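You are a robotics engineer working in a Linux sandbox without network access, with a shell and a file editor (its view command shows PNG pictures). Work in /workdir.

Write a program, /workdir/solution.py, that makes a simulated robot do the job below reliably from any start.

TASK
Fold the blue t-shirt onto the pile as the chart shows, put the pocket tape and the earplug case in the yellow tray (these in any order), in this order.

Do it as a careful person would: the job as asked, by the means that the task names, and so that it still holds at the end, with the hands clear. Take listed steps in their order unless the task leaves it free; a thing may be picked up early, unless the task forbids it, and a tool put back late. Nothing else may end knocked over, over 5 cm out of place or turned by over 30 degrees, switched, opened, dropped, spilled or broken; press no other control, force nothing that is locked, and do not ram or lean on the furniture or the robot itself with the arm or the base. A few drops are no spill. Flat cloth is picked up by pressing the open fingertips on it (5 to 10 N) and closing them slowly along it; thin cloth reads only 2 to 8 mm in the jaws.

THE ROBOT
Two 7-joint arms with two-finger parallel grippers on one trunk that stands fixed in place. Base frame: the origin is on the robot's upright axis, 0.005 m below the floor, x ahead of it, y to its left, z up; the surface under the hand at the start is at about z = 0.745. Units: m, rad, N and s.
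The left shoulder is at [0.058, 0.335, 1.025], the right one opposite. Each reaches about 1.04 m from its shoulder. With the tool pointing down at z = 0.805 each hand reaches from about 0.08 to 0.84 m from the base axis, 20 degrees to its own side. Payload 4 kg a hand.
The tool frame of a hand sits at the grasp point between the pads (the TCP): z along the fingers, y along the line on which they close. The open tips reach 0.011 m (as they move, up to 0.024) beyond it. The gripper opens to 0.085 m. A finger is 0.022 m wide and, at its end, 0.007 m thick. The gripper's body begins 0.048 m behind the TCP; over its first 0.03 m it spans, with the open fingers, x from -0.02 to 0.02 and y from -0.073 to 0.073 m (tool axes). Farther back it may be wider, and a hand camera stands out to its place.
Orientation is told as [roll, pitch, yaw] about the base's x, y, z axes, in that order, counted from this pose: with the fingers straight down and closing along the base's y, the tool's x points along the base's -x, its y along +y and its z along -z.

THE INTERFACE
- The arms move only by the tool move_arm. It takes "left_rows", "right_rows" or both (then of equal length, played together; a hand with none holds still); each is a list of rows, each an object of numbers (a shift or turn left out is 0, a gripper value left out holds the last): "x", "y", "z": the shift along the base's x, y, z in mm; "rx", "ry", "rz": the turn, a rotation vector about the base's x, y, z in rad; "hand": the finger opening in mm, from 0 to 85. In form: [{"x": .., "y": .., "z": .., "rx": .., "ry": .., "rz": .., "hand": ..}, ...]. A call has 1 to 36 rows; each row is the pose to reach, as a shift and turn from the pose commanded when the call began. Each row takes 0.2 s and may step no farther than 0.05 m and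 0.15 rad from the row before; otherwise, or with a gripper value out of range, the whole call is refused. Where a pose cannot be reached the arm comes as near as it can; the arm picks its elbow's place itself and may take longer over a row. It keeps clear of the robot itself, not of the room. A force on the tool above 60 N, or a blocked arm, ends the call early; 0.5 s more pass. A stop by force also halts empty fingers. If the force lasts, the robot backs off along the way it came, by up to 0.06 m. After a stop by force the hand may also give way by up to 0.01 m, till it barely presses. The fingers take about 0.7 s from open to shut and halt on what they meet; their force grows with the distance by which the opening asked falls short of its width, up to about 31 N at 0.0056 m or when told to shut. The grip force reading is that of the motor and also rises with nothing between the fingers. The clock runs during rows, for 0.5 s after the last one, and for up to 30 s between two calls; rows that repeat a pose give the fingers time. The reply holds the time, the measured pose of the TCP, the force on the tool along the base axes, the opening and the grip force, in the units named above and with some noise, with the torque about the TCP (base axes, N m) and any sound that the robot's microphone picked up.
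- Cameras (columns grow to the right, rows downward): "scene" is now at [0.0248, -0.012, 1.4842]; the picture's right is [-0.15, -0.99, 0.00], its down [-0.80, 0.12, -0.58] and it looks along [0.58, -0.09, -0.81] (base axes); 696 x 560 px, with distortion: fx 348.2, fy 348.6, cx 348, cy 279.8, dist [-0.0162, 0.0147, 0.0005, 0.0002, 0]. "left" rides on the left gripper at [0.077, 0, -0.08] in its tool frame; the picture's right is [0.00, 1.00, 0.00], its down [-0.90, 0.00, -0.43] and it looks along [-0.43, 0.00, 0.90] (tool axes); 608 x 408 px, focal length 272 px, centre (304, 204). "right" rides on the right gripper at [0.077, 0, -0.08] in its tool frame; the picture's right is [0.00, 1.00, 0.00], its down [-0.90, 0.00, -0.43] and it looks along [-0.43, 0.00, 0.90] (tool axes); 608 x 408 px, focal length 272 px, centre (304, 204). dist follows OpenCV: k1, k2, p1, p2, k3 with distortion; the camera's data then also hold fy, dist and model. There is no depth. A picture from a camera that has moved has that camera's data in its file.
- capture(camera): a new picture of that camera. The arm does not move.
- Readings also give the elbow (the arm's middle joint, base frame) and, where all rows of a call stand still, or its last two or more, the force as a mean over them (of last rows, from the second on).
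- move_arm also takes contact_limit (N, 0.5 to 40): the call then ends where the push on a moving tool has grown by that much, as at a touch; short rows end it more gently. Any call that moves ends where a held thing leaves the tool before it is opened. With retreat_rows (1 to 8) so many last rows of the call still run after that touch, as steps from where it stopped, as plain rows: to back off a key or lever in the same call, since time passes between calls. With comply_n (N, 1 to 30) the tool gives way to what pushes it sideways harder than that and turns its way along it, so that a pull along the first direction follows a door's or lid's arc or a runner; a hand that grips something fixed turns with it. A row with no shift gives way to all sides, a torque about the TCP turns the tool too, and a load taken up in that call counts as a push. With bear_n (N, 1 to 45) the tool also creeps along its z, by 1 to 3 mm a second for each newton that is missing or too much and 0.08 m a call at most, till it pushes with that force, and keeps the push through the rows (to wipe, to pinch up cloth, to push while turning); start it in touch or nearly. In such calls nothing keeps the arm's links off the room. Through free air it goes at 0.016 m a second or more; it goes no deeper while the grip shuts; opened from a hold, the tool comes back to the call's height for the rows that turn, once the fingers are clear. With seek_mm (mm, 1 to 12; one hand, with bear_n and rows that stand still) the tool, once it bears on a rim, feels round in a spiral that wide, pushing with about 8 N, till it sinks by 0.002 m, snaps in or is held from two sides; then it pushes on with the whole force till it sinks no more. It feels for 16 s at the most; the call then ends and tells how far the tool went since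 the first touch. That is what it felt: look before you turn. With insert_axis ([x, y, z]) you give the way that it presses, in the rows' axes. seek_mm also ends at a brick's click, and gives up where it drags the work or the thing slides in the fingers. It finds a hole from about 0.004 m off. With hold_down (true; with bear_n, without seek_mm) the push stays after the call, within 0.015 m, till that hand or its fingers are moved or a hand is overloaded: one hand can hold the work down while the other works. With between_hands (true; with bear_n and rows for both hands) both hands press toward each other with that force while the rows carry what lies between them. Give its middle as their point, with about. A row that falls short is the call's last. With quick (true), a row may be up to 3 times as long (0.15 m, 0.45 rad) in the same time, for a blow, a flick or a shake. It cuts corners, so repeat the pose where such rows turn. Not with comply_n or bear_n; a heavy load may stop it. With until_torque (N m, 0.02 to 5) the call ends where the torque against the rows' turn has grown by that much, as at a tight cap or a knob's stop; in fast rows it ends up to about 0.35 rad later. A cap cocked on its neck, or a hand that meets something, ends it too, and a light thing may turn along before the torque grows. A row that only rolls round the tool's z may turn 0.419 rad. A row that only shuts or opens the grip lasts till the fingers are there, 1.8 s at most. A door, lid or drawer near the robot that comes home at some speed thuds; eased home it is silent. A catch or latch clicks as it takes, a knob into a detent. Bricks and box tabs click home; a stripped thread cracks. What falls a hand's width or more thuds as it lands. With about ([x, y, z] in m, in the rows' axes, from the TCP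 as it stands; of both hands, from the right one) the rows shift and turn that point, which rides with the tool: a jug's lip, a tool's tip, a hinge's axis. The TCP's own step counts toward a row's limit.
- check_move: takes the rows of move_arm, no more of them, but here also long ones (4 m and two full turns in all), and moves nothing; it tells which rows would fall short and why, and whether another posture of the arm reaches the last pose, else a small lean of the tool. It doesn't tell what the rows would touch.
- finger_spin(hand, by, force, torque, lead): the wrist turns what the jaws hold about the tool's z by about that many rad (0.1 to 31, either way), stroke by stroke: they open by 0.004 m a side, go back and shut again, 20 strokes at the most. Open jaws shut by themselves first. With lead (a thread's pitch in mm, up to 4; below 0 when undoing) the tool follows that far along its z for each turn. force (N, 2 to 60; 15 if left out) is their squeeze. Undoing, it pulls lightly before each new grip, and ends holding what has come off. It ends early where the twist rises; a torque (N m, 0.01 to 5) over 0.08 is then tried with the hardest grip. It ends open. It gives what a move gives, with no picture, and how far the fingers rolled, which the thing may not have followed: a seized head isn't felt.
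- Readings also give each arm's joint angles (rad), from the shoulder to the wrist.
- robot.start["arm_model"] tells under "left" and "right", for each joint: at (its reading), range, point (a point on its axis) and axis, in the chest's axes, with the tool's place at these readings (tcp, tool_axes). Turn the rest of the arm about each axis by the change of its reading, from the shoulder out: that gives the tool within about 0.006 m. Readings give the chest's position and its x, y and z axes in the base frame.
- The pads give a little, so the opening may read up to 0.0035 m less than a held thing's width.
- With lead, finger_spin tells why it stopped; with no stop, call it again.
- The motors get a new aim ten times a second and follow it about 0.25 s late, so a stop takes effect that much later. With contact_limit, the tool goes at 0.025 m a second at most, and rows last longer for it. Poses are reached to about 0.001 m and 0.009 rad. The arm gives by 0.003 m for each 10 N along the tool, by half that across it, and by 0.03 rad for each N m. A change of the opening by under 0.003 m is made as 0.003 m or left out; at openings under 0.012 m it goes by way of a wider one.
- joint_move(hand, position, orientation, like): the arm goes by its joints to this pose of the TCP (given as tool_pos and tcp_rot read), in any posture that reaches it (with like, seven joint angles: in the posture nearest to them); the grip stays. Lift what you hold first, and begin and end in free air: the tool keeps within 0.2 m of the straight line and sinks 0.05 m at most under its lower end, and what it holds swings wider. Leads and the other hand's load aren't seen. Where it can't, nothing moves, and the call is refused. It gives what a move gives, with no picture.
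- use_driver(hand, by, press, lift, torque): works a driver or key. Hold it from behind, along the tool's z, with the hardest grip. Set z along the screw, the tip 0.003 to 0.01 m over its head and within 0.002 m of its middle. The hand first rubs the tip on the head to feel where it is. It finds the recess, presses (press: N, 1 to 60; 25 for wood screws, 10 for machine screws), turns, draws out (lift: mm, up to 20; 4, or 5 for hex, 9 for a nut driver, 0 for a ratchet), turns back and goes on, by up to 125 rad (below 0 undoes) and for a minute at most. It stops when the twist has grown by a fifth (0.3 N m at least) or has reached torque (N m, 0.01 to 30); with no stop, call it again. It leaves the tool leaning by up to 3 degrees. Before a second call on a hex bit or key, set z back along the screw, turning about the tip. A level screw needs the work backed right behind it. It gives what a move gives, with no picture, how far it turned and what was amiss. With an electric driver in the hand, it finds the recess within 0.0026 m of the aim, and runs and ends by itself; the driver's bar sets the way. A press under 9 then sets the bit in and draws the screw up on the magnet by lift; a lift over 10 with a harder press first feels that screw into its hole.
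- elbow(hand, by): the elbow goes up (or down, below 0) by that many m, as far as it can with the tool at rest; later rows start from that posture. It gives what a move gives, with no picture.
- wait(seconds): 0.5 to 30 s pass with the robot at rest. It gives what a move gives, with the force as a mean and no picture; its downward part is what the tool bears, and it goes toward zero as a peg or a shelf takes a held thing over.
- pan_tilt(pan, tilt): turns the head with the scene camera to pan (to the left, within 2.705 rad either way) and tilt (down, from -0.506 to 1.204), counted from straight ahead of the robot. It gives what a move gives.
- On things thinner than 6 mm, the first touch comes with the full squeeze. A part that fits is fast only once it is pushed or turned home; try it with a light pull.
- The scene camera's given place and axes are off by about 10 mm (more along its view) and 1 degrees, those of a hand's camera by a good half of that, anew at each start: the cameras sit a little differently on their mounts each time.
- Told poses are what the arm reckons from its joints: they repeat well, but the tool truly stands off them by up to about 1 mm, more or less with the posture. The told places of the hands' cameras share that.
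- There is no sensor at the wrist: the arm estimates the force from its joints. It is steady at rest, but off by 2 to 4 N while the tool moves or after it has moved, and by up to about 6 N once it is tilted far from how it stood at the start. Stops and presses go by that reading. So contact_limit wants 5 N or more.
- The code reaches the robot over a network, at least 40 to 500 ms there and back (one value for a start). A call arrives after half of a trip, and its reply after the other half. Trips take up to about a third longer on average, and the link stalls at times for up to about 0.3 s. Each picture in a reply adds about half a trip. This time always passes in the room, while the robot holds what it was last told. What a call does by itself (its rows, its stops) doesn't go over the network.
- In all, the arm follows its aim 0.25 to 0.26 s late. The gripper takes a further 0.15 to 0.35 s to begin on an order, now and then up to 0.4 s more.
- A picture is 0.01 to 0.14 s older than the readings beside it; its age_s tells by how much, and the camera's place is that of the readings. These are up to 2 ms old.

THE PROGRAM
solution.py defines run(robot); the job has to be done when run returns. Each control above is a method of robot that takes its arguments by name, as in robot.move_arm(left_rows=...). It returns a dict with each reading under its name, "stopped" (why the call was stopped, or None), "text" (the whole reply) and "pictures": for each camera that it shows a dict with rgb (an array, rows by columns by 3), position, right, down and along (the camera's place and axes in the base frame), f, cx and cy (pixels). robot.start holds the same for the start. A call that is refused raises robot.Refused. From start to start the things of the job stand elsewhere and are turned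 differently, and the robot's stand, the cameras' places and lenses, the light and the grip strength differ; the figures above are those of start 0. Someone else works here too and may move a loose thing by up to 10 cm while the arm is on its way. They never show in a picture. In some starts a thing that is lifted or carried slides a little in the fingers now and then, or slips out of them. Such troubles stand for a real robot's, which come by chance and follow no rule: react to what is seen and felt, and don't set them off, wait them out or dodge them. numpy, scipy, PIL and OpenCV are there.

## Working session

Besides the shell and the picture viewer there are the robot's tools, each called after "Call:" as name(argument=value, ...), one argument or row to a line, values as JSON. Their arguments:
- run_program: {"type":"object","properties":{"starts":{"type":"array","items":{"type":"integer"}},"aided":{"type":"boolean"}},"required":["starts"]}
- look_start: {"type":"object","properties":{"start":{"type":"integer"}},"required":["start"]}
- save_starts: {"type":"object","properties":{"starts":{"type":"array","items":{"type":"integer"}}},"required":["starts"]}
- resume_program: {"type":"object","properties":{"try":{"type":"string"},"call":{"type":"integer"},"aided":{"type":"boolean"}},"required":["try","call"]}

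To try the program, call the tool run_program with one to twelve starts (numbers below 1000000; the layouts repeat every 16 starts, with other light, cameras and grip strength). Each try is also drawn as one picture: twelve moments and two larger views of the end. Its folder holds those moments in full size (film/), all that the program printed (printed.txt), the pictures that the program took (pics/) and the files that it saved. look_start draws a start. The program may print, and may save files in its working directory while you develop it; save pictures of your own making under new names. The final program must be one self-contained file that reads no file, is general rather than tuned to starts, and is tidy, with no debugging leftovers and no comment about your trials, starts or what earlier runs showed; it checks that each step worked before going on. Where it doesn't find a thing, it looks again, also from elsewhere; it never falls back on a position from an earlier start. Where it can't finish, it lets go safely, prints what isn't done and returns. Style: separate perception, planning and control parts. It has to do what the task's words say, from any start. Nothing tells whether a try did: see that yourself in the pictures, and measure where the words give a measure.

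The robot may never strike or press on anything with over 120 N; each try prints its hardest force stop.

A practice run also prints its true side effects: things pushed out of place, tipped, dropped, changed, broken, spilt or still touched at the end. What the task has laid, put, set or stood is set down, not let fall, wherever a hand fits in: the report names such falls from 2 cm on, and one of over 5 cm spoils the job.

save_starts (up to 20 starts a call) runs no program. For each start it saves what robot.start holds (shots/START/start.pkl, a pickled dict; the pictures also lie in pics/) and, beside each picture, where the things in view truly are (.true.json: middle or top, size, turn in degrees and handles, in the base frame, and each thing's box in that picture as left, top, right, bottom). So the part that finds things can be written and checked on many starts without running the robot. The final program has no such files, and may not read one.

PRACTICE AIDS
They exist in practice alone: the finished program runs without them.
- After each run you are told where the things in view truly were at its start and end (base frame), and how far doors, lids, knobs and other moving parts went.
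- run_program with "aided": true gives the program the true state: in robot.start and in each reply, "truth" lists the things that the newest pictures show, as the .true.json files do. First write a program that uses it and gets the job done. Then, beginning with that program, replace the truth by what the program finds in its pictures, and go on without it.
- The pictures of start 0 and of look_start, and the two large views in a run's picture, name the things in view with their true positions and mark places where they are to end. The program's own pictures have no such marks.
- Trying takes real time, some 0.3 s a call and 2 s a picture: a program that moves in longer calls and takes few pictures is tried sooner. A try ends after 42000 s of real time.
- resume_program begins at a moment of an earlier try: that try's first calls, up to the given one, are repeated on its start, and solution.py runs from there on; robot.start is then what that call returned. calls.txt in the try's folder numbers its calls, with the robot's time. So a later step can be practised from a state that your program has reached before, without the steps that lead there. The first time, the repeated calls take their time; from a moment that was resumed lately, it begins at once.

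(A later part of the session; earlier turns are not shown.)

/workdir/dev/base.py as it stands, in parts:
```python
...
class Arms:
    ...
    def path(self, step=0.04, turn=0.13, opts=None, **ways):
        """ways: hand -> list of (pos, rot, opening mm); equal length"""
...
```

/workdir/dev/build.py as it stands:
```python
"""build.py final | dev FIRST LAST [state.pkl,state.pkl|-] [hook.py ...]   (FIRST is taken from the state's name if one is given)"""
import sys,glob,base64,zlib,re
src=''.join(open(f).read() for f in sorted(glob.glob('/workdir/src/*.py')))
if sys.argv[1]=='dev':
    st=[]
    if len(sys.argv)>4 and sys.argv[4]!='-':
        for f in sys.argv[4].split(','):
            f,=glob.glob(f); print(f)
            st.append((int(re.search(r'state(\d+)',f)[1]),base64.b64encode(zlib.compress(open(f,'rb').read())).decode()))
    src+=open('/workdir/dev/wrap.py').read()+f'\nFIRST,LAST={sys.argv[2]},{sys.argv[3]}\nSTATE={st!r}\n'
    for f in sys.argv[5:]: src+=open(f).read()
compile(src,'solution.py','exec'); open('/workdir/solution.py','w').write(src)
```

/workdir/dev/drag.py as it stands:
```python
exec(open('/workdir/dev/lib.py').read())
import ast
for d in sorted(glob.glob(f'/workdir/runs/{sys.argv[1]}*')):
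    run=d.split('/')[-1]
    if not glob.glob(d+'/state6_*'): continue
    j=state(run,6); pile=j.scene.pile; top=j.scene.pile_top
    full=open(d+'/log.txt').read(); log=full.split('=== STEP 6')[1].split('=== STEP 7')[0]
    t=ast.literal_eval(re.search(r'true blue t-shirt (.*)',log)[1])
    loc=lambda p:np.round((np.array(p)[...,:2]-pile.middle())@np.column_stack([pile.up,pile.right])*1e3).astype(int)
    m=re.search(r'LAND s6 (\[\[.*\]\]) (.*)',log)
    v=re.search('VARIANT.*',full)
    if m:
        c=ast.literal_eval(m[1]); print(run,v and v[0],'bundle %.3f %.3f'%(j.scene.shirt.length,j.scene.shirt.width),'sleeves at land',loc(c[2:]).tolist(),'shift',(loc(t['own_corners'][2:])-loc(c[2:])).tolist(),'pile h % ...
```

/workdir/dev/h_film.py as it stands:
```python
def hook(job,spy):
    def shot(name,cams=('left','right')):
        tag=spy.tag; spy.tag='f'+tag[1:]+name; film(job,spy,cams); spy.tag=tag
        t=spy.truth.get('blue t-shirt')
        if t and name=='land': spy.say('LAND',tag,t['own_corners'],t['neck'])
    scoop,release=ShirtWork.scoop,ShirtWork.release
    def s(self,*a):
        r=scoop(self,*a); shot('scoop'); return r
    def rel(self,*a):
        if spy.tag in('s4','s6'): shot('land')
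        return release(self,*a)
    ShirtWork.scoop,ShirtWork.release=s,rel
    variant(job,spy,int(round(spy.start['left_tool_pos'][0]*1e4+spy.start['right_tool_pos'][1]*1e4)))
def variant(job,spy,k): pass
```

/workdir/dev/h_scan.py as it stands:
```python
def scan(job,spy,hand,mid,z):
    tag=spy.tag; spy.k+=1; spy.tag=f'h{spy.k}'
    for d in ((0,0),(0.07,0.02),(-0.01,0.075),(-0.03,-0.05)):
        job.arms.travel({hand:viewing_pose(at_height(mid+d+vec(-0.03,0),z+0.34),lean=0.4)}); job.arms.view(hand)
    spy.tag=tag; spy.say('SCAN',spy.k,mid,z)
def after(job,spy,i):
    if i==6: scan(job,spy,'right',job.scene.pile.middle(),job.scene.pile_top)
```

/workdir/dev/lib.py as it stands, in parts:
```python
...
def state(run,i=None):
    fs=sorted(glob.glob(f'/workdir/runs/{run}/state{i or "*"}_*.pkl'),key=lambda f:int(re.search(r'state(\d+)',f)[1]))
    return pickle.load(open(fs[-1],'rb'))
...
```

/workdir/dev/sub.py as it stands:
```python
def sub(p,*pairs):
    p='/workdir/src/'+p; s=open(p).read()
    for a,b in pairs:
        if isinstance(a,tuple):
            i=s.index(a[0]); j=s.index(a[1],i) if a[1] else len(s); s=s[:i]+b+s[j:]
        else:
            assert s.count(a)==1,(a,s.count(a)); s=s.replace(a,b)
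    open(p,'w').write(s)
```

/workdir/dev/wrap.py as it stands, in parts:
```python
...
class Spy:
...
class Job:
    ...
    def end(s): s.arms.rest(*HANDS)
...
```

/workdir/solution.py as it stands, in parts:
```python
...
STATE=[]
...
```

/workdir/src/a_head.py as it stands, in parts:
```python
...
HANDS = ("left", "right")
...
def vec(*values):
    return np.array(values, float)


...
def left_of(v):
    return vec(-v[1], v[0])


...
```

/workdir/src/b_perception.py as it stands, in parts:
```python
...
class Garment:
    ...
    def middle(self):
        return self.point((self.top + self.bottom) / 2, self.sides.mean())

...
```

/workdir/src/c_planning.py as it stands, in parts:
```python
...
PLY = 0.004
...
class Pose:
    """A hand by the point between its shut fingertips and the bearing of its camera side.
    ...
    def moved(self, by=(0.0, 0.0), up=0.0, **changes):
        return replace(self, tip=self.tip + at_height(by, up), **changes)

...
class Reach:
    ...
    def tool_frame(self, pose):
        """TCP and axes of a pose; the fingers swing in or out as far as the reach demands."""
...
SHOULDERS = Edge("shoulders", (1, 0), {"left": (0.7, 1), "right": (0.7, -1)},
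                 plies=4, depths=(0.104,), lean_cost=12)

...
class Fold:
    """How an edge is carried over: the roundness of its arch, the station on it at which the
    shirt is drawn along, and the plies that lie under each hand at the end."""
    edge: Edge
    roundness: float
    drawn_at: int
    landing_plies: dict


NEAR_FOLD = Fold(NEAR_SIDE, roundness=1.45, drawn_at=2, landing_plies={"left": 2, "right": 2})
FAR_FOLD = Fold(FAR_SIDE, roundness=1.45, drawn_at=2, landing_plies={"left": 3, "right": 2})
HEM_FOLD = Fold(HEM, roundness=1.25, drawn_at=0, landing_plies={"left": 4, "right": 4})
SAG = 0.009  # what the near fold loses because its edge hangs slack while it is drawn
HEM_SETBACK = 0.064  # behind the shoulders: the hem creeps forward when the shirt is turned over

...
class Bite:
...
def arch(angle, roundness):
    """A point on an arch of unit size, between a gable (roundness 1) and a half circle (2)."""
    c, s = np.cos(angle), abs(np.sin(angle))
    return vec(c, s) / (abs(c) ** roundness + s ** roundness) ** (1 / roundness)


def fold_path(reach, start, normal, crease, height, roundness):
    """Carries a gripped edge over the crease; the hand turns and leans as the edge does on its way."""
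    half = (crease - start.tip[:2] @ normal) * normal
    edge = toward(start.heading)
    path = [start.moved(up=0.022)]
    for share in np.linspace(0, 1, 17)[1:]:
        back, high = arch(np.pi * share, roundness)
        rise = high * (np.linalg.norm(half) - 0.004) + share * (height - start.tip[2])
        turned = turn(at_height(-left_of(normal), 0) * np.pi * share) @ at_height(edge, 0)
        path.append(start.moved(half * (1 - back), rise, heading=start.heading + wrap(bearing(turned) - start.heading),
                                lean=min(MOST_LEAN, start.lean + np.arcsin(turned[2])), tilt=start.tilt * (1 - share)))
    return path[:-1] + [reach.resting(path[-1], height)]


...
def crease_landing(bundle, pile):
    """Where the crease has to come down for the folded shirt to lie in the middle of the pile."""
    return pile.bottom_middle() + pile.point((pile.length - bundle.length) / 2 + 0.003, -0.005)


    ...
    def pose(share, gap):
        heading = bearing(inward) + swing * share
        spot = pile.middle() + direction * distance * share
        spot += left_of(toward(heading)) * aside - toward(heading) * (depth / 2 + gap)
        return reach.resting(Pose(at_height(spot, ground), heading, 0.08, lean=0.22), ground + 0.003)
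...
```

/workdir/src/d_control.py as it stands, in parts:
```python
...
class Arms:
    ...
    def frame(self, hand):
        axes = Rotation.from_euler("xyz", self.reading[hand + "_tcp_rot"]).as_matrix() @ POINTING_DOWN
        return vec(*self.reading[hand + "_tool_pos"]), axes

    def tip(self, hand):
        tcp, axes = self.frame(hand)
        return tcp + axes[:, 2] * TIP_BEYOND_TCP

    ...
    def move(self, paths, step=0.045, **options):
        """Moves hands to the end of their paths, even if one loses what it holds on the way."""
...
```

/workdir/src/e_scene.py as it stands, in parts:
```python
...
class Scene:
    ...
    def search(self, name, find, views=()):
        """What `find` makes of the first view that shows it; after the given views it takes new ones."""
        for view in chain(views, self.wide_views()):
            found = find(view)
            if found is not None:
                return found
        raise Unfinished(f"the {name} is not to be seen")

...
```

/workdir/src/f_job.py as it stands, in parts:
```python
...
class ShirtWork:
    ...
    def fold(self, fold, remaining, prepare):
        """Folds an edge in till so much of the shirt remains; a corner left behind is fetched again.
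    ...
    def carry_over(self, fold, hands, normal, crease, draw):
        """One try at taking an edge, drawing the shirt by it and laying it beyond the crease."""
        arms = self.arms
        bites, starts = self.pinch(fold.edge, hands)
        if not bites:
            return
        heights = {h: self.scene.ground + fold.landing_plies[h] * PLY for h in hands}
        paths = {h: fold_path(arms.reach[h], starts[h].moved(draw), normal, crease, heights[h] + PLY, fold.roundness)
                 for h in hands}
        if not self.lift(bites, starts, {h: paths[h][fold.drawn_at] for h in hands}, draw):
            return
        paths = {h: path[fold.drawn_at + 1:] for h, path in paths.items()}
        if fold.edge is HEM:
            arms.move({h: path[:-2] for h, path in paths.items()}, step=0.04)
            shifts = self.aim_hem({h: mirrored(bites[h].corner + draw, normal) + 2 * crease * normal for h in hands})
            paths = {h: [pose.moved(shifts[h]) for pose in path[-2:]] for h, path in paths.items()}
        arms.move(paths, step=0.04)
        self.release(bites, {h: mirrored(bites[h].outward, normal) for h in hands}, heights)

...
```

View /tmp/a.png

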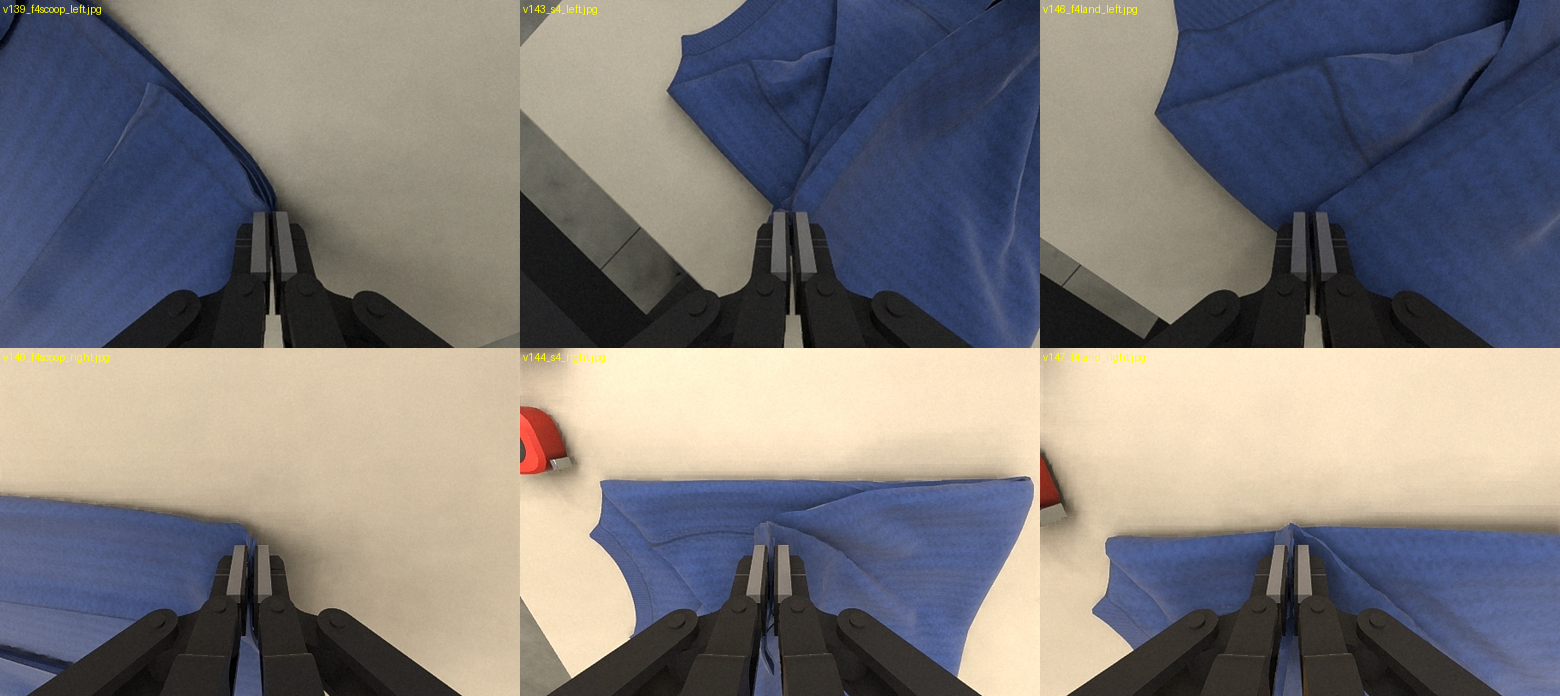

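```bash
cd /workdir && grep -h "true blue t-shirt\|true folded" runs/051_start70/log.txt | tail -3; grep -h "true blue t-shirt" runs/051_start70/log.txt | head -1; python3 dev/drag.py 043; cat dev/final.py; ls start0 start0/pics
```

```text
  true blue t-shirt {'centre': [0.491, -0.346, 0.795], 'corners': [[0.665, -0.22, 0.799], [0.336, -0.205, 0.79], [0.331, -0.48, 0.783], [0.664, -0.452, 0.808]], 'top_z': 0.816, 'own_corners': [[0.614, -0.265, 0.798], [0.577, -0.456, 0.8], [0.521, -0.274, 0.8], [0.548, -0.426, 0.794]], 'lies_open': 0.27, 'neck': [0.674, -0.34, 0.785]}
  true folded t-shirtTrue {'centre': [0.522, -0.347, 0.774], 'size': [0.286, 0.372, 0.02], 'yaw': -90.0, 'tilt': 0, 'foot_top_z': [0.764, 0.783]}
  true folded t-shirtFalse {'centre': [0.54, -0.357, 0.753], 'size': [0.286, 0.372, 0.02], 'yaw': -92.0, 'tilt': 0, 'foot_top_z': [0.741, 0.766]}
  true blue t-shirt {'centre': [0.732, -0.152, 0.746], 'corners': [[1.1, 0.029, 0.746], [0.356, 0.012, 0.746], [0.492, -0.526, 0.746], [0.99, -0.514, 0.746]], 'top_z': 0.751, 'own_corners': [[0.99, -0.514, 0.746], [0.492, -0.526, 0.746], [0.366, 0.021, 0.746], [1.09, 0.039, 0.745]], 'lies_open': 1.0, 'neck': [0.725, 0.161, 0.746]}
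043_start76 None bundle 0.375 0.287 sleeves at land [[24, -81], [26, 74]] shift [[0, -1], [-1, 0]] pile h 38.5 top 31
043_start77 None bundle 0.380 0.285 sleeves at land [[3, -57], [20, 67]] shift [[18, 5], [3, -3]] pile h 37.0 top 40
043_start78 None bundle 0.378 0.275 sleeves at land [[0, -66], [40, 84]] shift [[0, 0], [0, -1]] pile h 38.3 top 42
043_start79 None bundle 0.375 0.282 sleeves at land [[-24, -52], [30, 72]] shift [[-1, 0], [0, -2]] pile h 38.3 top 37
043_start80 None bundle 0.382 0.284 sleeves at land [[-8, -56], [21, 76]] shift [[0, 0], [1, 0]] pile h 36.5 top 36
043_start81 None bundle 0.377 0.277 sleeves at land [[-4, -61], [16, 65]] shift [[-1, -1], [0, 0]] pile h 37.2 top 35
043_start82 None bundle 0.380 0.287 sleeves at land [[-13, -45], [14, 63]] shift [[-1, 0], [1, 0]] pile h 38.0 top 36
043_start83 None bundle 0.376 0.271 sleeves at land [[4, -73], [21, 84]] shift [[0, -1], [-1, -1]] pile h 37.9 top 38
043_start84 None bundle 0.376 0.280 sleeves at land [[0, -55], [26, 85]] shift [[-1, -1], [1, 1]] pile h 38.7 top 34
043_start85 None bundle 0.379 0.290 sleeves at land [[132, -448], [-26, -450]] shift [[-146, 383], [67, 523]] pile h 38.3 top 35
043_start86 None bundle 0.372 0.278 sleeves at land [[-11, -53], [26, 77]] shift [[0, 0], [2, 0]] pile h 37.0 top 36
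043_start87 None bundle 0.376 0.282 sleeves at land [[-12, -53], [28, 80]] shift [[-1, 0], [-1, 0]] pile h 38.3 top 32
"""final.py RUN: bare pile before the turn-over, the stack after it, the stack back home (from the program's own pictures)"""
exec(open('/workdir/dev/lib.py').read())
def pic(f):
    p=json.load(open(f[:-4]+'.json')); p['rgb']=np.array(Image.open(f).convert('RGB')); return p
ims=[]
for d in sorted(glob.glob(f'/workdir/runs/{sys.argv[1]}*'),key=lambda d:int(d.split('start')[-1])):
    mount=find_mount(pic(d+'/pics/000_right.png'))
    fs=[f for f in sorted(glob.glob(d+'/pics/*_right.png'))[1:]]
    P=[pic(f) for f in fs]; top=P[-1]['position'][2]-0.5
    P=[p for p in P if abs(p['position'][2]-0.5-top)<0.006]
    near=[i for i,p in enumerate(P) if p['position'][1]>-0.55]
    times=[int(f.split('/')[-1][:3]) for f in fs if abs(pic(f)['position'][2]-0.5-top)<0.006]
    top+=0.038
    k=max(near[:-1],key=lambda i:times[i+1]-times[i])
    def G(p,plies):
        v=View(p,mount); mid=vec(*p['position'][:2])+vec(0.05,0)
        o=min([o for o in find_outlines([v],is_blue,top+(plies-2)*PLY,mid,0.35,0.0015) if area(o)>0.02],key=lambda o:distance_to(o,mid))
        g=Garment(o,vec(1,0)); return v,g,find_print(v,g,top+1.5*plies*PLY)
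    _,home,_=G(P[near[0]-1],0); _,pile,pp=G(P[k],0); v,st,sp=G(P[k+1],4); ve,en,_=G(P[-1],4)
    sides=np.column_stack([pile.up,-pile.up,pile.right,-pile.right])
    grow=(np.percentile(st.outline@sides,97,axis=0)-np.percentile(pile.outline@sides,97,axis=0))*1e3
    print(d.split('/')[-1],'pile %.3f %.3f stack %.3f %.3f end %.3f %.3f'%(pile.length,pile.width,st.length,st.width,en.length,en.width),'grow',np.round(grow).astype(int),'print',np.round((sp-pp)@sides[:,[0,2]]*1e3).astype(int),'home %.0f mm %.0f deg'%(np.linalg.norm(en.middle()-home.middle())*1e3,np.degrees(wrap(bearing(en.up)-bearing(home.up)))),open(d+'/printed.txt').read().strip())
    for w,g,L in ((v,pile,[(pile.outline,(255,0,0))]),(ve,en,[])):
        w.rgb=np.clip((w.rgb-15)*1.6,0,255); im=topview(w,top+0.012,g.middle(),0.22,0.0012,L)
        im=cv2.resize(im,(300,300),interpolation=cv2.INTER_AREA); cv2.putText(im,d.split('start')[-1]+('' if L else ' end'),(3,14),0,0.5,(0,0,0)); ims.append(im)
save(ims,6)
start0:
pics

start0/pics:
000_left.json
000_left.png
000_right.json
000_right.png
000_scene.json
000_scene.png
```

```bash
cd /workdir && cat > dev/ext.py <<'E'
exec(open('/workdir/dev/lib.py').read())
import ast
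for pre in sys.argv[1:]:
  R=[]
  for d in sorted(glob.glob(f'/workdir/runs/{pre}*')):
    run=d.split('/')[-1]; full=open(d+'/log.txt').read(); row=[]
    if not glob.glob(d+'/state7_*'): continue
    for k in (0,4):
        log=full.split(f'=== STEP {k}')[1].split('=== STEP')[0]; t=ast.literal_eval(re.search(r'true blue t-shirt (.*)',log)[1]); g=state(run,k+1).scene.shirt
        c=np.sort(np.array(t['corners'])[:,:2]@g.up)
        row+=[g.length,c[:2].mean()-g.bottom,g.top-np.array(t['neck'][:2])@g.up]
        if k==4: row+=[g.top-c[2:].mean(),np.array(t['neck'][:2])@g.up-c[:2].mean(),c[2:].mean()-c[:2].mean()]
    log=full.split(f'=== STEP 6')[1].split('=== STEP')[0]; t=ast.literal_eval(re.search(r'true blue t-shirt (.*)',log)[1]); g=state(run,6).scene.pile
    c=np.sort(np.array(t['corners'])[:,:2]@g.up)
    row+=[np.array(t['neck'][:2])@g.up-c[:2].mean(),c[2:].mean()-c[:2].mean(),max(c[3],np.array(t['neck'][:2])@g.up)-c[0]]
    R.append(row); print(run,np.round(np.array(row)*1e3))
  print('flatL hem-in top-neck | bundleL crease-in top-neck top-sh neckL shL | laid neckL shL max',np.round(np.mean(R,0)*1e3))
E
python3 dev/ext.py 043 051
```

```text
043_start76 [697.  -4.  20. 375.  -3.  19.  26. 359. 353. 336. 329. 343.]
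043_start78 [694.  -4.  18. 378.  -1.  18.  25. 361. 354. 329. 327. 339.]
043_start79 [693.  -6.  19. 375.   4.  18.  27. 354. 344. 324. 322. 325.]
043_start80 [700.   0.  19. 382.   3.  19.  27. 359. 352. 336. 327. 341.]
043_start81 [695.  -2.  17. 377.   3.  16.  26. 358. 348. 333. 335. 337.]
043_start82 [698.   0.  17. 380.   5.  19.  27. 356. 348. 329. 322. 329.]
043_start83 [700.  -3.  21. 376.  -1.  23.  32. 355. 345. 322. 328. 329.]
043_start84 [695.  -1.  16. 376.   4.  15.  25. 356. 347. 309. 326. 335.]
043_start85 [694.  -4.  18. 379.   1.  24.  32. 355. 346. 316. 305. 329.]
043_start86 [691.  -5.  15. 372.  -2.  16.  29. 357. 345. 323. 321. 328.]
043_start87 [697.  -5.  20. 376.   2.  20.  28. 354. 345. 335. 329. 337.]
flatL hem-in top-neck | bundleL crease-in top-neck top-sh neckL shL | laid neckL shL max [696.  -3.  18. 377.   1.  19.  28. 357. 348. 327. 324. 334.]
051_start64 [694.  -5.  18. 385.  -2.  19.  28. 367. 358. 316. 334. 335.]
051_start65 [700.   1.  19. 388.   5.  20.  26. 364. 357. 327. 329. 336.]
051_start66 [704.  -1.  24. 397.   3.  25.  34. 369. 360. 323. 325. 334.]
051_start67 [693.  -5.  19. 387.  -0.  19.  29. 368. 358. 335. 337. 341.]
051_start68 [692.  -2.  14. 382.  -0.  12.  20. 370. 362. 324. 343. 353.]
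051_start69 [692.  -4.  16. 382.   2.  20.  29. 360. 351. 334. 328. 341.]
051_start70 [694.  -6.  19. 380.  -1.  19.  26. 362. 355. 341. 331. 344.]
051_start71 [702.   0.  21. 389.   5.  19.  29. 365. 354. 303. 328. 333.]
051_start72 [693.  -5.  18. 385.   1.  18.  28. 367. 357. 338. 337. 338.]
051_start73 [696.  -4.  19. 385.   1.  17.  26. 367. 357. 328. 332. 347.]
051_start74 [699.   0.  18. 392.   7.  18.  27. 366. 358. 342. 341. 365.]
051_start75 [695.  -3.  17. 388.  -1.  18.  27. 371. 361. 347. 336. 353.]
flatL hem-in top-neck | bundleL crease-in top-neck top-sh neckL shL | laid neckL shL max [696.  -3.  18. 387.   2.  19.  27. 366. 357. 330. 333. 343.]
```

```bash
cd /workdir && cat > /tmp/e.py <<'E'
exec(open('/workdir/dev/sub.py').read())
sub('c_planning.py',
 ("+ 0.003, -0.005)","+ 0.003, -0.003)"),
 ("depths=(0.104,)","depths=(0.114,)"),
 ("HEM_SETBACK = 0.064","HEM_SETBACK = 0.078"))
E
python3 /tmp/e.py; ls runs/051_start69/state*; sed -n '/=== STEP 4/,/=== STEP 5/p' runs/051_start69/log.txt | cut -c1-170 | head -70
```

```text
runs/051_start69/state1_call31.pkl
runs/051_start69/state2_call65.pkl
runs/051_start69/state3_call86.pkl
runs/051_start69/state4_call120.pkl
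runs/051_start69/state5_call152.pkl
runs/051_start69/state6_call164.pkl
runs/051_start69/state7_call203.pkl
=== STEP 4 fold_hem_up
121 move_arm t=232.8 real=1577 {'left_rows': 14}
      l [0.511, 0.1706, 0.8742] F [0.6, -1.2, -0.4] w 0.06 g 0.0 q [-0.3  1.  -1.4  1.6  1.   1.4  0.4]
122 move_arm t=234.2 real=1586 {'left_rows': 4}
      l [0.5105, 0.1711, 0.7598] F [-1.3, -0.5, -1.1] w 0.06 g 0.1 q [-0.3  1.2 -1.2  1.7  1.2  1.2  0.3]
123 move_arm t=235.4 real=1624 {'left_rows': 3, 'bear_n': 6}
      l [0.5112, 0.1716, 0.7563] F [-1.1, 0.4, 5.7] w 0.0604 g 1.4 q [-0.3  1.2 -1.2  1.7  1.2  1.2  0.3]
124 move_arm t=237.7 real=1687 {'left_rows': 8, 'bear_n': 6}
      l [0.5101, 0.3082, 0.7564] F [0.1, -3.0, 5.3] w 0.0604 g 1.6 q [-0.6  1.2 -1.2  1.8  1.2  1.1  0.5]
125 move_arm t=241.6 real=1716 {'left_rows': 16, 'right_rows': 16}
      l [0.4638, 0.2134, 1.0934] F [-0.3, -0.4, -1.9] w 0.0848 g 0.0 q [-0.8  0.3 -1.4  1.7  0.5  1.2 -0.7]
      r [0.4268, -0.189, 1.0966] F [-1.5, -2.0, -1.0] w 0.0853 g 0.1 q [-0.8  0.2 -1.5  1.7  0.4  1.2 -0.7]
126 capture left
127 capture right
128 move_arm t=244.8 real=1720 {'right_rows': 9}
      r [0.6429, -0.3372, 0.8729] F [0.3, -1.7, 0.5] w 0.0853 g 0.1 q [-0.5  1.  -1.   1.2  0.7  1.3 -0.4]
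129 move_arm t=246.1 real=1721 {'right_rows': 3}
      r [0.6429, -0.3379, 0.8243] F [-0.9, -0.6, -0.1] w 0.0853 g 0.2 q [-0.5  1.1 -1.   1.3  0.7  1.2 -0.4]
130 move_arm t=250.5 real=1725 {'left_rows': 15}
      l [0.3885, -0.3356, 0.8736] F [-0.4, -0.5, -1.5] w 0.0848 g 0.0 q [ 1.1  1.3 -0.9  0.4  1.   1.5 -0.6]
131 move_arm t=252.0 real=1726 {'left_rows': 3}
      l [0.3887, -0.3352, 0.8242] F [-1.1, 0.0, -0.6] w 0.0848 g 0.1 q [ 1.   1.3 -0.8  0.4  1.   1.5 -0.6]
132 capture left
133 capture right
134 move_arm t=255.2 real=1795 {'left_rows': 4, 'right_rows': 4}
      l [0.3816, -0.3411, 0.7632] F [-1.0, 0.7, -1.3] w 0.038 g 0.2 q [ 1.1  1.4 -0.9  0.5  1.1  1.4 -0.6]
      r [0.6421, -0.3356, 0.7627] F [0.4, 0.6, 1.6] w 0.038 g 0.1 q [-0.5  1.2 -0.9  1.3  0.8  1.1 -0.4]
135 move_arm t=256.4 real=1844 {'left_rows': 3, 'right_rows': 3, 'bear_n': 7}
      l [0.3821, -0.3427, 0.7627] F [-3.3, 1.5, 6.3] w 0.0384 g 0.6 q [ 1.1  1.4 -0.9  0.4  1.1  1.4 -0.6]
      r [0.642, -0.3356, 0.7615] F [0.0, 0.9, 7.2] w 0.0384 g 0.5 q [-0.5  1.2 -0.9  1.3  0.8  1.1 -0.4]
136 move_arm t=258.3 real=1916 {'left_rows': 6, 'right_rows': 6, 'bear_n': 7}
      l [0.3926, -0.3342, 0.763] F [0.8, -0.2, 6.8] w 0.002 g 31.4 q [ 1.1  1.4 -0.8  0.4  1.1  1.4 -0.6]
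      r [0.6427, -0.323, 0.7625] F [-0.4, -1.5, 8.2] w 0.006 g 6.0 q [-0.5  1.2 -1.   1.3  0.8  1.1 -0.4]
137 move_arm t=260.5 real=2001 {'right_rows': 2}
      r [0.6425, -0.3224, 0.7626] F [-0.2, 0.4, 6.4] w 0.0036 g 26.2 q [-0.5  1.2 -1.   1.3  0.8  1.1 -0.4]
138 move_arm t=261.5 real=2043 {'left_rows': 2, 'right_rows': 2}
      l [0.3917, -0.3319, 0.7721] F [0.0, 0.6, -1.2] w 0.002 g 32.0 q [ 1.1  1.4 -0.8  0.5  1.1  1.4 -0.7]
      r [0.6414, -0.3229, 0.7732] F [-0.9, 1.0, 0.1] w 0.0032 g 25.9 q [-0.5  1.2 -1.   1.3  0.7  1.1 -0.4]
139 capture left
140 capture right
141 move_arm t=263.6 real=2121 {'left_rows': 5, 'right_rows': 5}
      l [0.3917, -0.4419, 0.7822] F [-0.5, -0.1, -1.3] w 0.002 g 31.7 q [ 1.1  1.4 -0.8  0.4  1.1  1.1 -0.7]
      r [0.6447, -0.4374, 0.7848] F [-2.3, 1.6, -1.1] w 0.0032 g 25.7 q [-0.7  1.2 -1.   1.1  0.7  1.2 -0.2]
142 move_arm t=269.9 real=2352 {'left_rows': 27, 'right_rows': 27}
      l [0.3881, 0.0526, 0.8689] F [0.7, 0.2, -1.2] w 0.0016 g 32.1 q [ 0.6  0.6 -0.5  1.8  0.8  1.1 -2.4]
      r [0.6385, 0.0518, 0.8658] F [1.5, -1.4, -0.3] w 0.0032 g 25.9 q [ 0.4  1.2 -0.8  0.6  0.7  1.5 -0.8]
143 capture left
144 capture right
145 move_arm t=271.8 real=2435 {'left_rows': 4, 'right_rows': 4}
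      l [0.4, 0.1216, 0.7809] F [-1.7, -1.3, -1.0] w 0.0016 g 31.7 q [ 0.3  0.7 -0.5  2.   0.9  0.7 -2.3]
      r [0.6468, 0.104, 0.7812] F [0.5, -0.4, 0.8] w 0.0032 g 26.0 q [ 0.5  1.4 -0.8  0.4  0.8  1.4 -0.8]
146 capture left
147 capture right
LAND s4 [[0.588, 0.133, 0.777], [0.363, 0.064, 0.741], [0.599, 0.098, 0.74], [0.447, 0.089, 0.749]] [0.513, 0.223, 0.738]
148 move_arm t=273.8 real=2520 {'left_rows': 2, 'right_rows': 2}
      l [0.4004, 0.1216, 0.7813] F [-0.2, 0.8, -0.3] w 0.0196 g 0.1 q [ 0.3  0.7 -0.5  2.   0.9  0.7 -2.3]
      r [0.6459, 0.1038, 0.78] F [0.3, 1.5, -0.8] w 0.0204 g 0.1 q [ 0.5  1.4 -0.8  0.4  0.8  1.4 -0.8]
149 move_arm t=275.8 real=2595 {'left_rows': 7, 'right_rows': 7}
      l [0.3702, 0.1518, 0.8274] F [-0.2, -0.1, -2.1] w 0.0196 g 0.1 q [ 0.2  0.6 -0.6  2.1  0.8  0.7 -2.2]
      r [0.6438, 0.1455, 0.8256] F [-0.1, -0.4, -1.6] w 0.0204 g 0.1 q [ 0.6  1.3 -0.8  0.4  0.8  1.4 -0.8]
150 move_arm t=279.1 real=2611 {'left_rows': 12, 'right_rows': 12}
      l [0.4671, 0.2351, 1.0959] F [0.5, 0.6, -1.4] w 0.0853 g 0.0 q [-0.7  0.1 -1.1  1.7  0.3  1.1 -0.5]
      r [0.4311, -0.1651, 1.0967] F [3.4, 0.1, 0.0] w 0.0853 g 0.1 q [-0.6  0.2 -1.2  1.7  0.4  1.2 -0.8]
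151 capture left
152 capture right
  seen shirt: middle [0.519 0.053] dir 93.6 L 0.382 W 0.295 neckoff 0.009
  seen pile: middle [ 0.497 -0.843] dir 8.5 L 0.351 W 0.269 neckoff -0.003
  ground 0.7359 0.774500239999344 Table(corner=array([0.272, 0.356]), away=array([1.   , 0.008]), left=array([-0.008,  1.   ]))
  true blue t-shirt {'centre': [0.519, 0.02, 0.747], 'corners': [[0.65, 0.213, 0.741], [0.387, 0.218, 0.741], [0.38, -0.142, 0.758], [0.664, -0.13, 0.764]], 'top_z': 0.77
  true pocket tape {'centre': [0.684, 0.259, 0.749], 'size': [0.055, 0.05, 0.026], 'yaw': -88.0, 'tilt': 0, 'foot_top_z': [0.736, 0.762]}
```

```bash
cd /workdir && cat > dev/h_flap.py <<'E'

def run(robot):
    spy=Spy(robot); spy.ground=0.74; spy.tag='r'
    job=pickle.loads(zlib.decompress(base64.b64decode(STATE[0][1])))
    arms=job.arms; arms.robot=spy; arms.reading=spy.wait(seconds=0.5); g=job.scene.shirt; ground=job.scene.ground
    for h in HANDS:
        hd,tilt,lean=Rotation.from_matrix(arms.frame(h)[1]@np.diag([1.0,-1,-1])).as_euler('ZXY')
        arms.pose[h]=Pose(arms.tip(h),hd,0.0,lean=-lean,tilt=tilt)
    starts={'left':replace(arms.pose['left'],lean=0.18,tilt=0.0).moved(up=-0.022),'right':arms.pose['right'].moved(up=-0.022)}
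    normal=-g.up; crease=(starts['right'].tip[:2]+vec(0.6468,0.106))/2@normal
    paths={h:fold_path(arms.reach[h],starts[h],normal,crease,ground+5*PLY,1.25) for h in HANDS}
    ends={'left':vec(0.4,0.1216),'right':vec(0.6468,0.104)}
    shifts={h:ends[h]-arms.reach[h].tool_frame(paths[h][-1])[0][:2] for h in HANDS}; print('shifts',shifts)
    paths={h:p[:-2]+[q.moved(shifts[h]) for q in p[-2:]] for h,p in paths.items()}
    paths=vary(paths,g,shifts)
    loc=lambda p:np.round(np.column_stack([(np.array(p)[:,:2]-g.middle())@np.column_stack([g.up,g.right]),np.array(p)[:,2]-ground])*1e3).astype(int).tolist()
    def report(name):
        spy.capture(camera='scene'); t=spy.truth['blue t-shirt']; print(name,'tips',loc([arms.tip(h) for h in HANDS]),'near',loc(t['own_corners'])[1],'far',loc(t['own_corners'])[0])
    last=0
    for i in STOPS:
        arms.move({h:p[last+1:i+1] for h,p in paths.items()},step=0.04); last=i; report(i)
    spy.capture(camera='left')
E
cat > dev/h_v.py <<'E'
STOPS=[8,11,13,14,15,16]
def vary(paths,g,shifts): return paths
E
python3 dev/build.py dev 0 0 'runs/051_start69/state5_*' dev/h_flap.py dev/h_v.py
```

```text
runs/051_start69/state5_call152.pkl
```

Call:
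resume_program(
  try="051_start69",
  call=141,
  aided=true,
)

```text
start 69: the program ran to its end; ended at 278 s after 14 calls; force stops 0; side effects: ww tray was pushed out of place; ww tee is still touched; picture: runs/052_start69/film.png
truly, at the start (base frame, m): blue t-shirt middle [0.683, -0.281, 0.738], its own corners (two of the hem, then the upper outer ends) [[0.932, -0.647, 0.738], [0.435, -0.649, 0.738], [0.32, -0.1, 0.737], [1.044, -0.097, 0.737]], the middle of its top edge [0.682, 0.032, 0.738], 100% lying open; pocket tape middle [0.359, 0.125, 0.749], turned -89.0 degrees; yellow tray top [0.486, 0.143, 0.74], turned -90.0 degrees; earplug case middle [0.395, 0.287, 0.746], turned -93.0 degrees; yellow tray middle [0.486, 0.143, 0.751], turned -90.0 degrees
truly, at the end (base frame, m): blue t-shirt middle [0.521, 0.018, 0.747], its own corners (two of the hem, then the upper outer ends) [[0.589, 0.132, 0.778], [0.362, 0.057, 0.74], [0.599, 0.098, 0.74], [0.449, 0.091, 0.751]], the middle of its top edge [0.514, 0.224, 0.738], 31% lying open; pocket tape middle [0.684, 0.259, 0.749], turned -88.0 degrees; earplug case middle [0.683, 0.318, 0.746], turned -89.0 degrees; yellow tray middle [0.831, 0.275, 0.751], turned -90.0 degrees
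shifts {'left': array([0.035, 0.036]), 'right': array([0.035, 0.   ])}
8 tips [[-222, -148, 278], [-223, 96, 276]] near [-239, -160, 195] far [-233, 34, 289]
11 tips [[-102, -148, 196], [-101, 96, 196]] near [-80, -188, 118] far [-102, 30, 211]
13 tips [[-38, -149, 139], [-39, 96, 138]] near [-10, -163, 49] far [-38, 29, 153]
14 tips [[-9, -149, 105], [-10, 96, 106]] near [-6, -165, 13] far [-9, 29, 121]
15 tips [[53, -111, 67], [17, 131, 65]] near [6, -159, 14] far [22, 66, 85]
16 tips [[80, -112, 22], [43, 131, 22]] near [14, -156, 4] far [75, 75, 42]
```

```bash
cd /workdir && cat > dev/h_v.py <<'E'
STOPS=[13,15,16,17]
def vary(paths,g,shifts):
    out={}
    for h,p in paths.items():
        tail=[p[13].moved(shifts[h]),p[14].moved(shifts[h]),p[15],p[16]]
        out[h]=p[:14]+[q.moved(g.right*s) for q,s in zip(tail,(0.03,0.03,0.012,0))]
    return out
E
python3 dev/build.py dev 0 0 'runs/051_start69/state5_*' dev/h_flap.py dev/h_v.py
```

```text
runs/051_start69/state5_call152.pkl
```

Call:
resume_program(
  try="051_start69",
  call=141,
  aided=true,
)

```text
start 69: the program ran to its end; ended at 277 s after 10 calls; force stops 0; side effects: ww tray was pushed out of place; ww tee is still touched; picture: runs/053_start69/film.png
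truly, at the start (base frame, m): blue t-shirt middle [0.683, -0.281, 0.738], its own corners (two of the hem, then the upper outer ends) [[0.932, -0.647, 0.738], [0.435, -0.649, 0.738], [0.32, -0.1, 0.737], [1.044, -0.097, 0.737]], the middle of its top edge [0.682, 0.032, 0.738], 100% lying open; pocket tape middle [0.359, 0.125, 0.749], turned -89.0 degrees; yellow tray top [0.486, 0.143, 0.74], turned -90.0 degrees; earplug case middle [0.395, 0.287, 0.746], turned -93.0 degrees; yellow tray middle [0.486, 0.143, 0.751], turned -90.0 degrees
truly, at the end (base frame, m): blue t-shirt middle [0.524, 0.019, 0.747], its own corners (two of the hem, then the upper outer ends) [[0.589, 0.133, 0.771], [0.399, 0.086, 0.748], [0.595, 0.098, 0.74], [0.444, 0.089, 0.747]], the middle of its top edge [0.512, 0.223, 0.738], 31% lying open; pocket tape middle [0.684, 0.259, 0.749], turned -88.0 degrees; earplug case middle [0.683, 0.318, 0.746], turned -89.0 degrees; yellow tray middle [0.831, 0.275, 0.751], turned -90.0 degrees
shifts {'left': array([0.035, 0.036]), 'right': array([0.035, 0.   ])}
13 tips [[-39, -148, 138], [-40, 96, 138]] near [-14, -164, 49] far [-33, 29, 154]
15 tips [[24, -81, 106], [-12, 161, 105]] near [32, -118, 29] far [7, 97, 122]
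16 tips [[53, -99, 67], [17, 144, 67]] near [35, -113, 20] far [33, 79, 80]
17 tips [[79, -112, 22], [43, 131, 19]] near [40, -117, 12] far [76, 75, 35]
```

```bash
cd /workdir && cat > dev/h_v.py <<'E'
STOPS=[13,15,16,17]
def vary(paths,g,shifts):
    out={}
    for h,p in paths.items():
        tail=[p[13].moved(shifts[h]),p[14].moved(shifts[h]),p[15],p[16]]
        q=p[:14]+tail
        q=[x.moved(g.right*np.interp(i,[8,13,15,16,17],[0,0.025,0.025,0.012,0])) for i,x in enumerate(q)]
        if h=='left':
            print([round(x.lean,2) for x in q])
            q=[replace(x,lean=max(x.lean,np.interp(i,[4,8,15,16,17],[0,0.8,0.8,0.6,0]))) for i,x in enumerate(q)]
        out[h]=q
    return out
E
python3 dev/build.py dev 0 0 'runs/051_start69/state5_*' dev/h_flap.py dev/h_v.py
```

```text
runs/051_start69/state5_call152.pkl
```

Call:
resume_program(
  try="051_start69",
  call=141,
  aided=true,
)

```text
start 69: the program ran to its end; ended at 276 s after 10 calls; force stops 0; side effects: ww tray was pushed out of place; ww tee is still touched; picture: runs/054_start69/film.png
truly, at the start (base frame, m): blue t-shirt middle [0.683, -0.281, 0.738], its own corners (two of the hem, then the upper outer ends) [[0.932, -0.647, 0.738], [0.435, -0.649, 0.738], [0.32, -0.1, 0.737], [1.044, -0.097, 0.737]], the middle of its top edge [0.682, 0.032, 0.738], 100% lying open; pocket tape middle [0.359, 0.125, 0.749], turned -89.0 degrees; yellow tray top [0.486, 0.143, 0.74], turned -90.0 degrees; earplug case middle [0.395, 0.287, 0.746], turned -93.0 degrees; yellow tray middle [0.486, 0.143, 0.751], turned -90.0 degrees
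truly, at the end (base frame, m): blue t-shirt middle [0.523, 0.019, 0.747], its own corners (two of the hem, then the upper outer ends) [[0.588, 0.131, 0.774], [0.391, 0.076, 0.752], [0.595, 0.098, 0.741], [0.444, 0.091, 0.745]], the middle of its top edge [0.513, 0.223, 0.738], 31% lying open; pocket tape middle [0.684, 0.259, 0.749], turned -88.0 degrees; earplug case middle [0.683, 0.318, 0.746], turned -89.0 degrees; yellow tray middle [0.831, 0.275, 0.751], turned -90.0 degrees
shifts {'left': array([0.035, 0.036]), 'right': array([0.035, 0.   ])}
[0.18, np.float64(0.33), np.float64(0.48), np.float64(0.62), np.float64(0.76), np.float64(0.88), np.float64(0.98), 1.0, 1.0, 1.0, np.float64(0.98), np.float64(0.88), np.float64(0.76), np.float64(0.62), np.float64(0.62), np.float64(0.48), np.float64(0.33), np.float64(0.18)]
13 tips [[-38, -123, 138], [-40, 122, 138]] near [-12, -144, 51] far [-38, 55, 154]
15 tips [[24, -86, 106], [-11, 155, 105]] near [28, -119, 22] far [-7, 89, 122]
16 tips [[53, -100, 67], [17, 144, 67]] near [27, -122, 19] far [20, 78, 82]
17 tips [[79, -112, 22], [44, 130, 20]] near [31, -126, 16] far [75, 74, 37]
```

```bash
cd /workdir && cat > /tmp/e.py <<'E'
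exec(open('/workdir/dev/sub.py').read())
sub('c_planning.py',
 ('''    shirt is drawn along, and the plies that lie under each hand at the end."""
''','''    shirt is drawn along, and the plies that lie under each hand at the end.

    It comes down from one side by `swerve`, so that a corner hanging from it is laid inward."""
'''),
 ("    landing_plies: dict\n","    landing_plies: dict\n    swerve: float = 0.0\n"),
 ('''landing_plies={"left": 4, "right": 4})''','''landing_plies={"left": 4, "right": 4}, swerve=0.03)'''),
 ("def fold_path(reach, start, normal, crease, height, roundness):","def fold_path(reach, start, normal, crease, height, fold):"),
 ("arch(np.pi * share, roundness)\n","arch(np.pi * share, fold.roundness)\n        shift = half * (1 - back) + left_of(normal) * fold.swerve * np.interp(share, [0.5, 0.8, 0.88, 1], [0, 1, 1, 0])\n"),
 ("start.moved(half * (1 - back), rise,","start.moved(shift, rise,"))
sub('f_job.py',
 ('''crease, heights[h] + PLY, fold.roundness)
                 for h in hands}''','''crease, heights[h] + PLY, fold) for h in hands}'''),
 ("{h: path[:-2] for h, path in paths.items()}","{h: path[:-3] for h, path in paths.items()}"),
 ("for pose in path[-2:]]","for pose in path[-4:]]"))
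E
python3 /tmp/e.py; awk 'length>121{print FILENAME": "FNR}' src/*.py; python3 dev/build.py dev 0 7 - dev/h_film.py dev/h_scan.py
```

```text
src/f_job.py: 170
```

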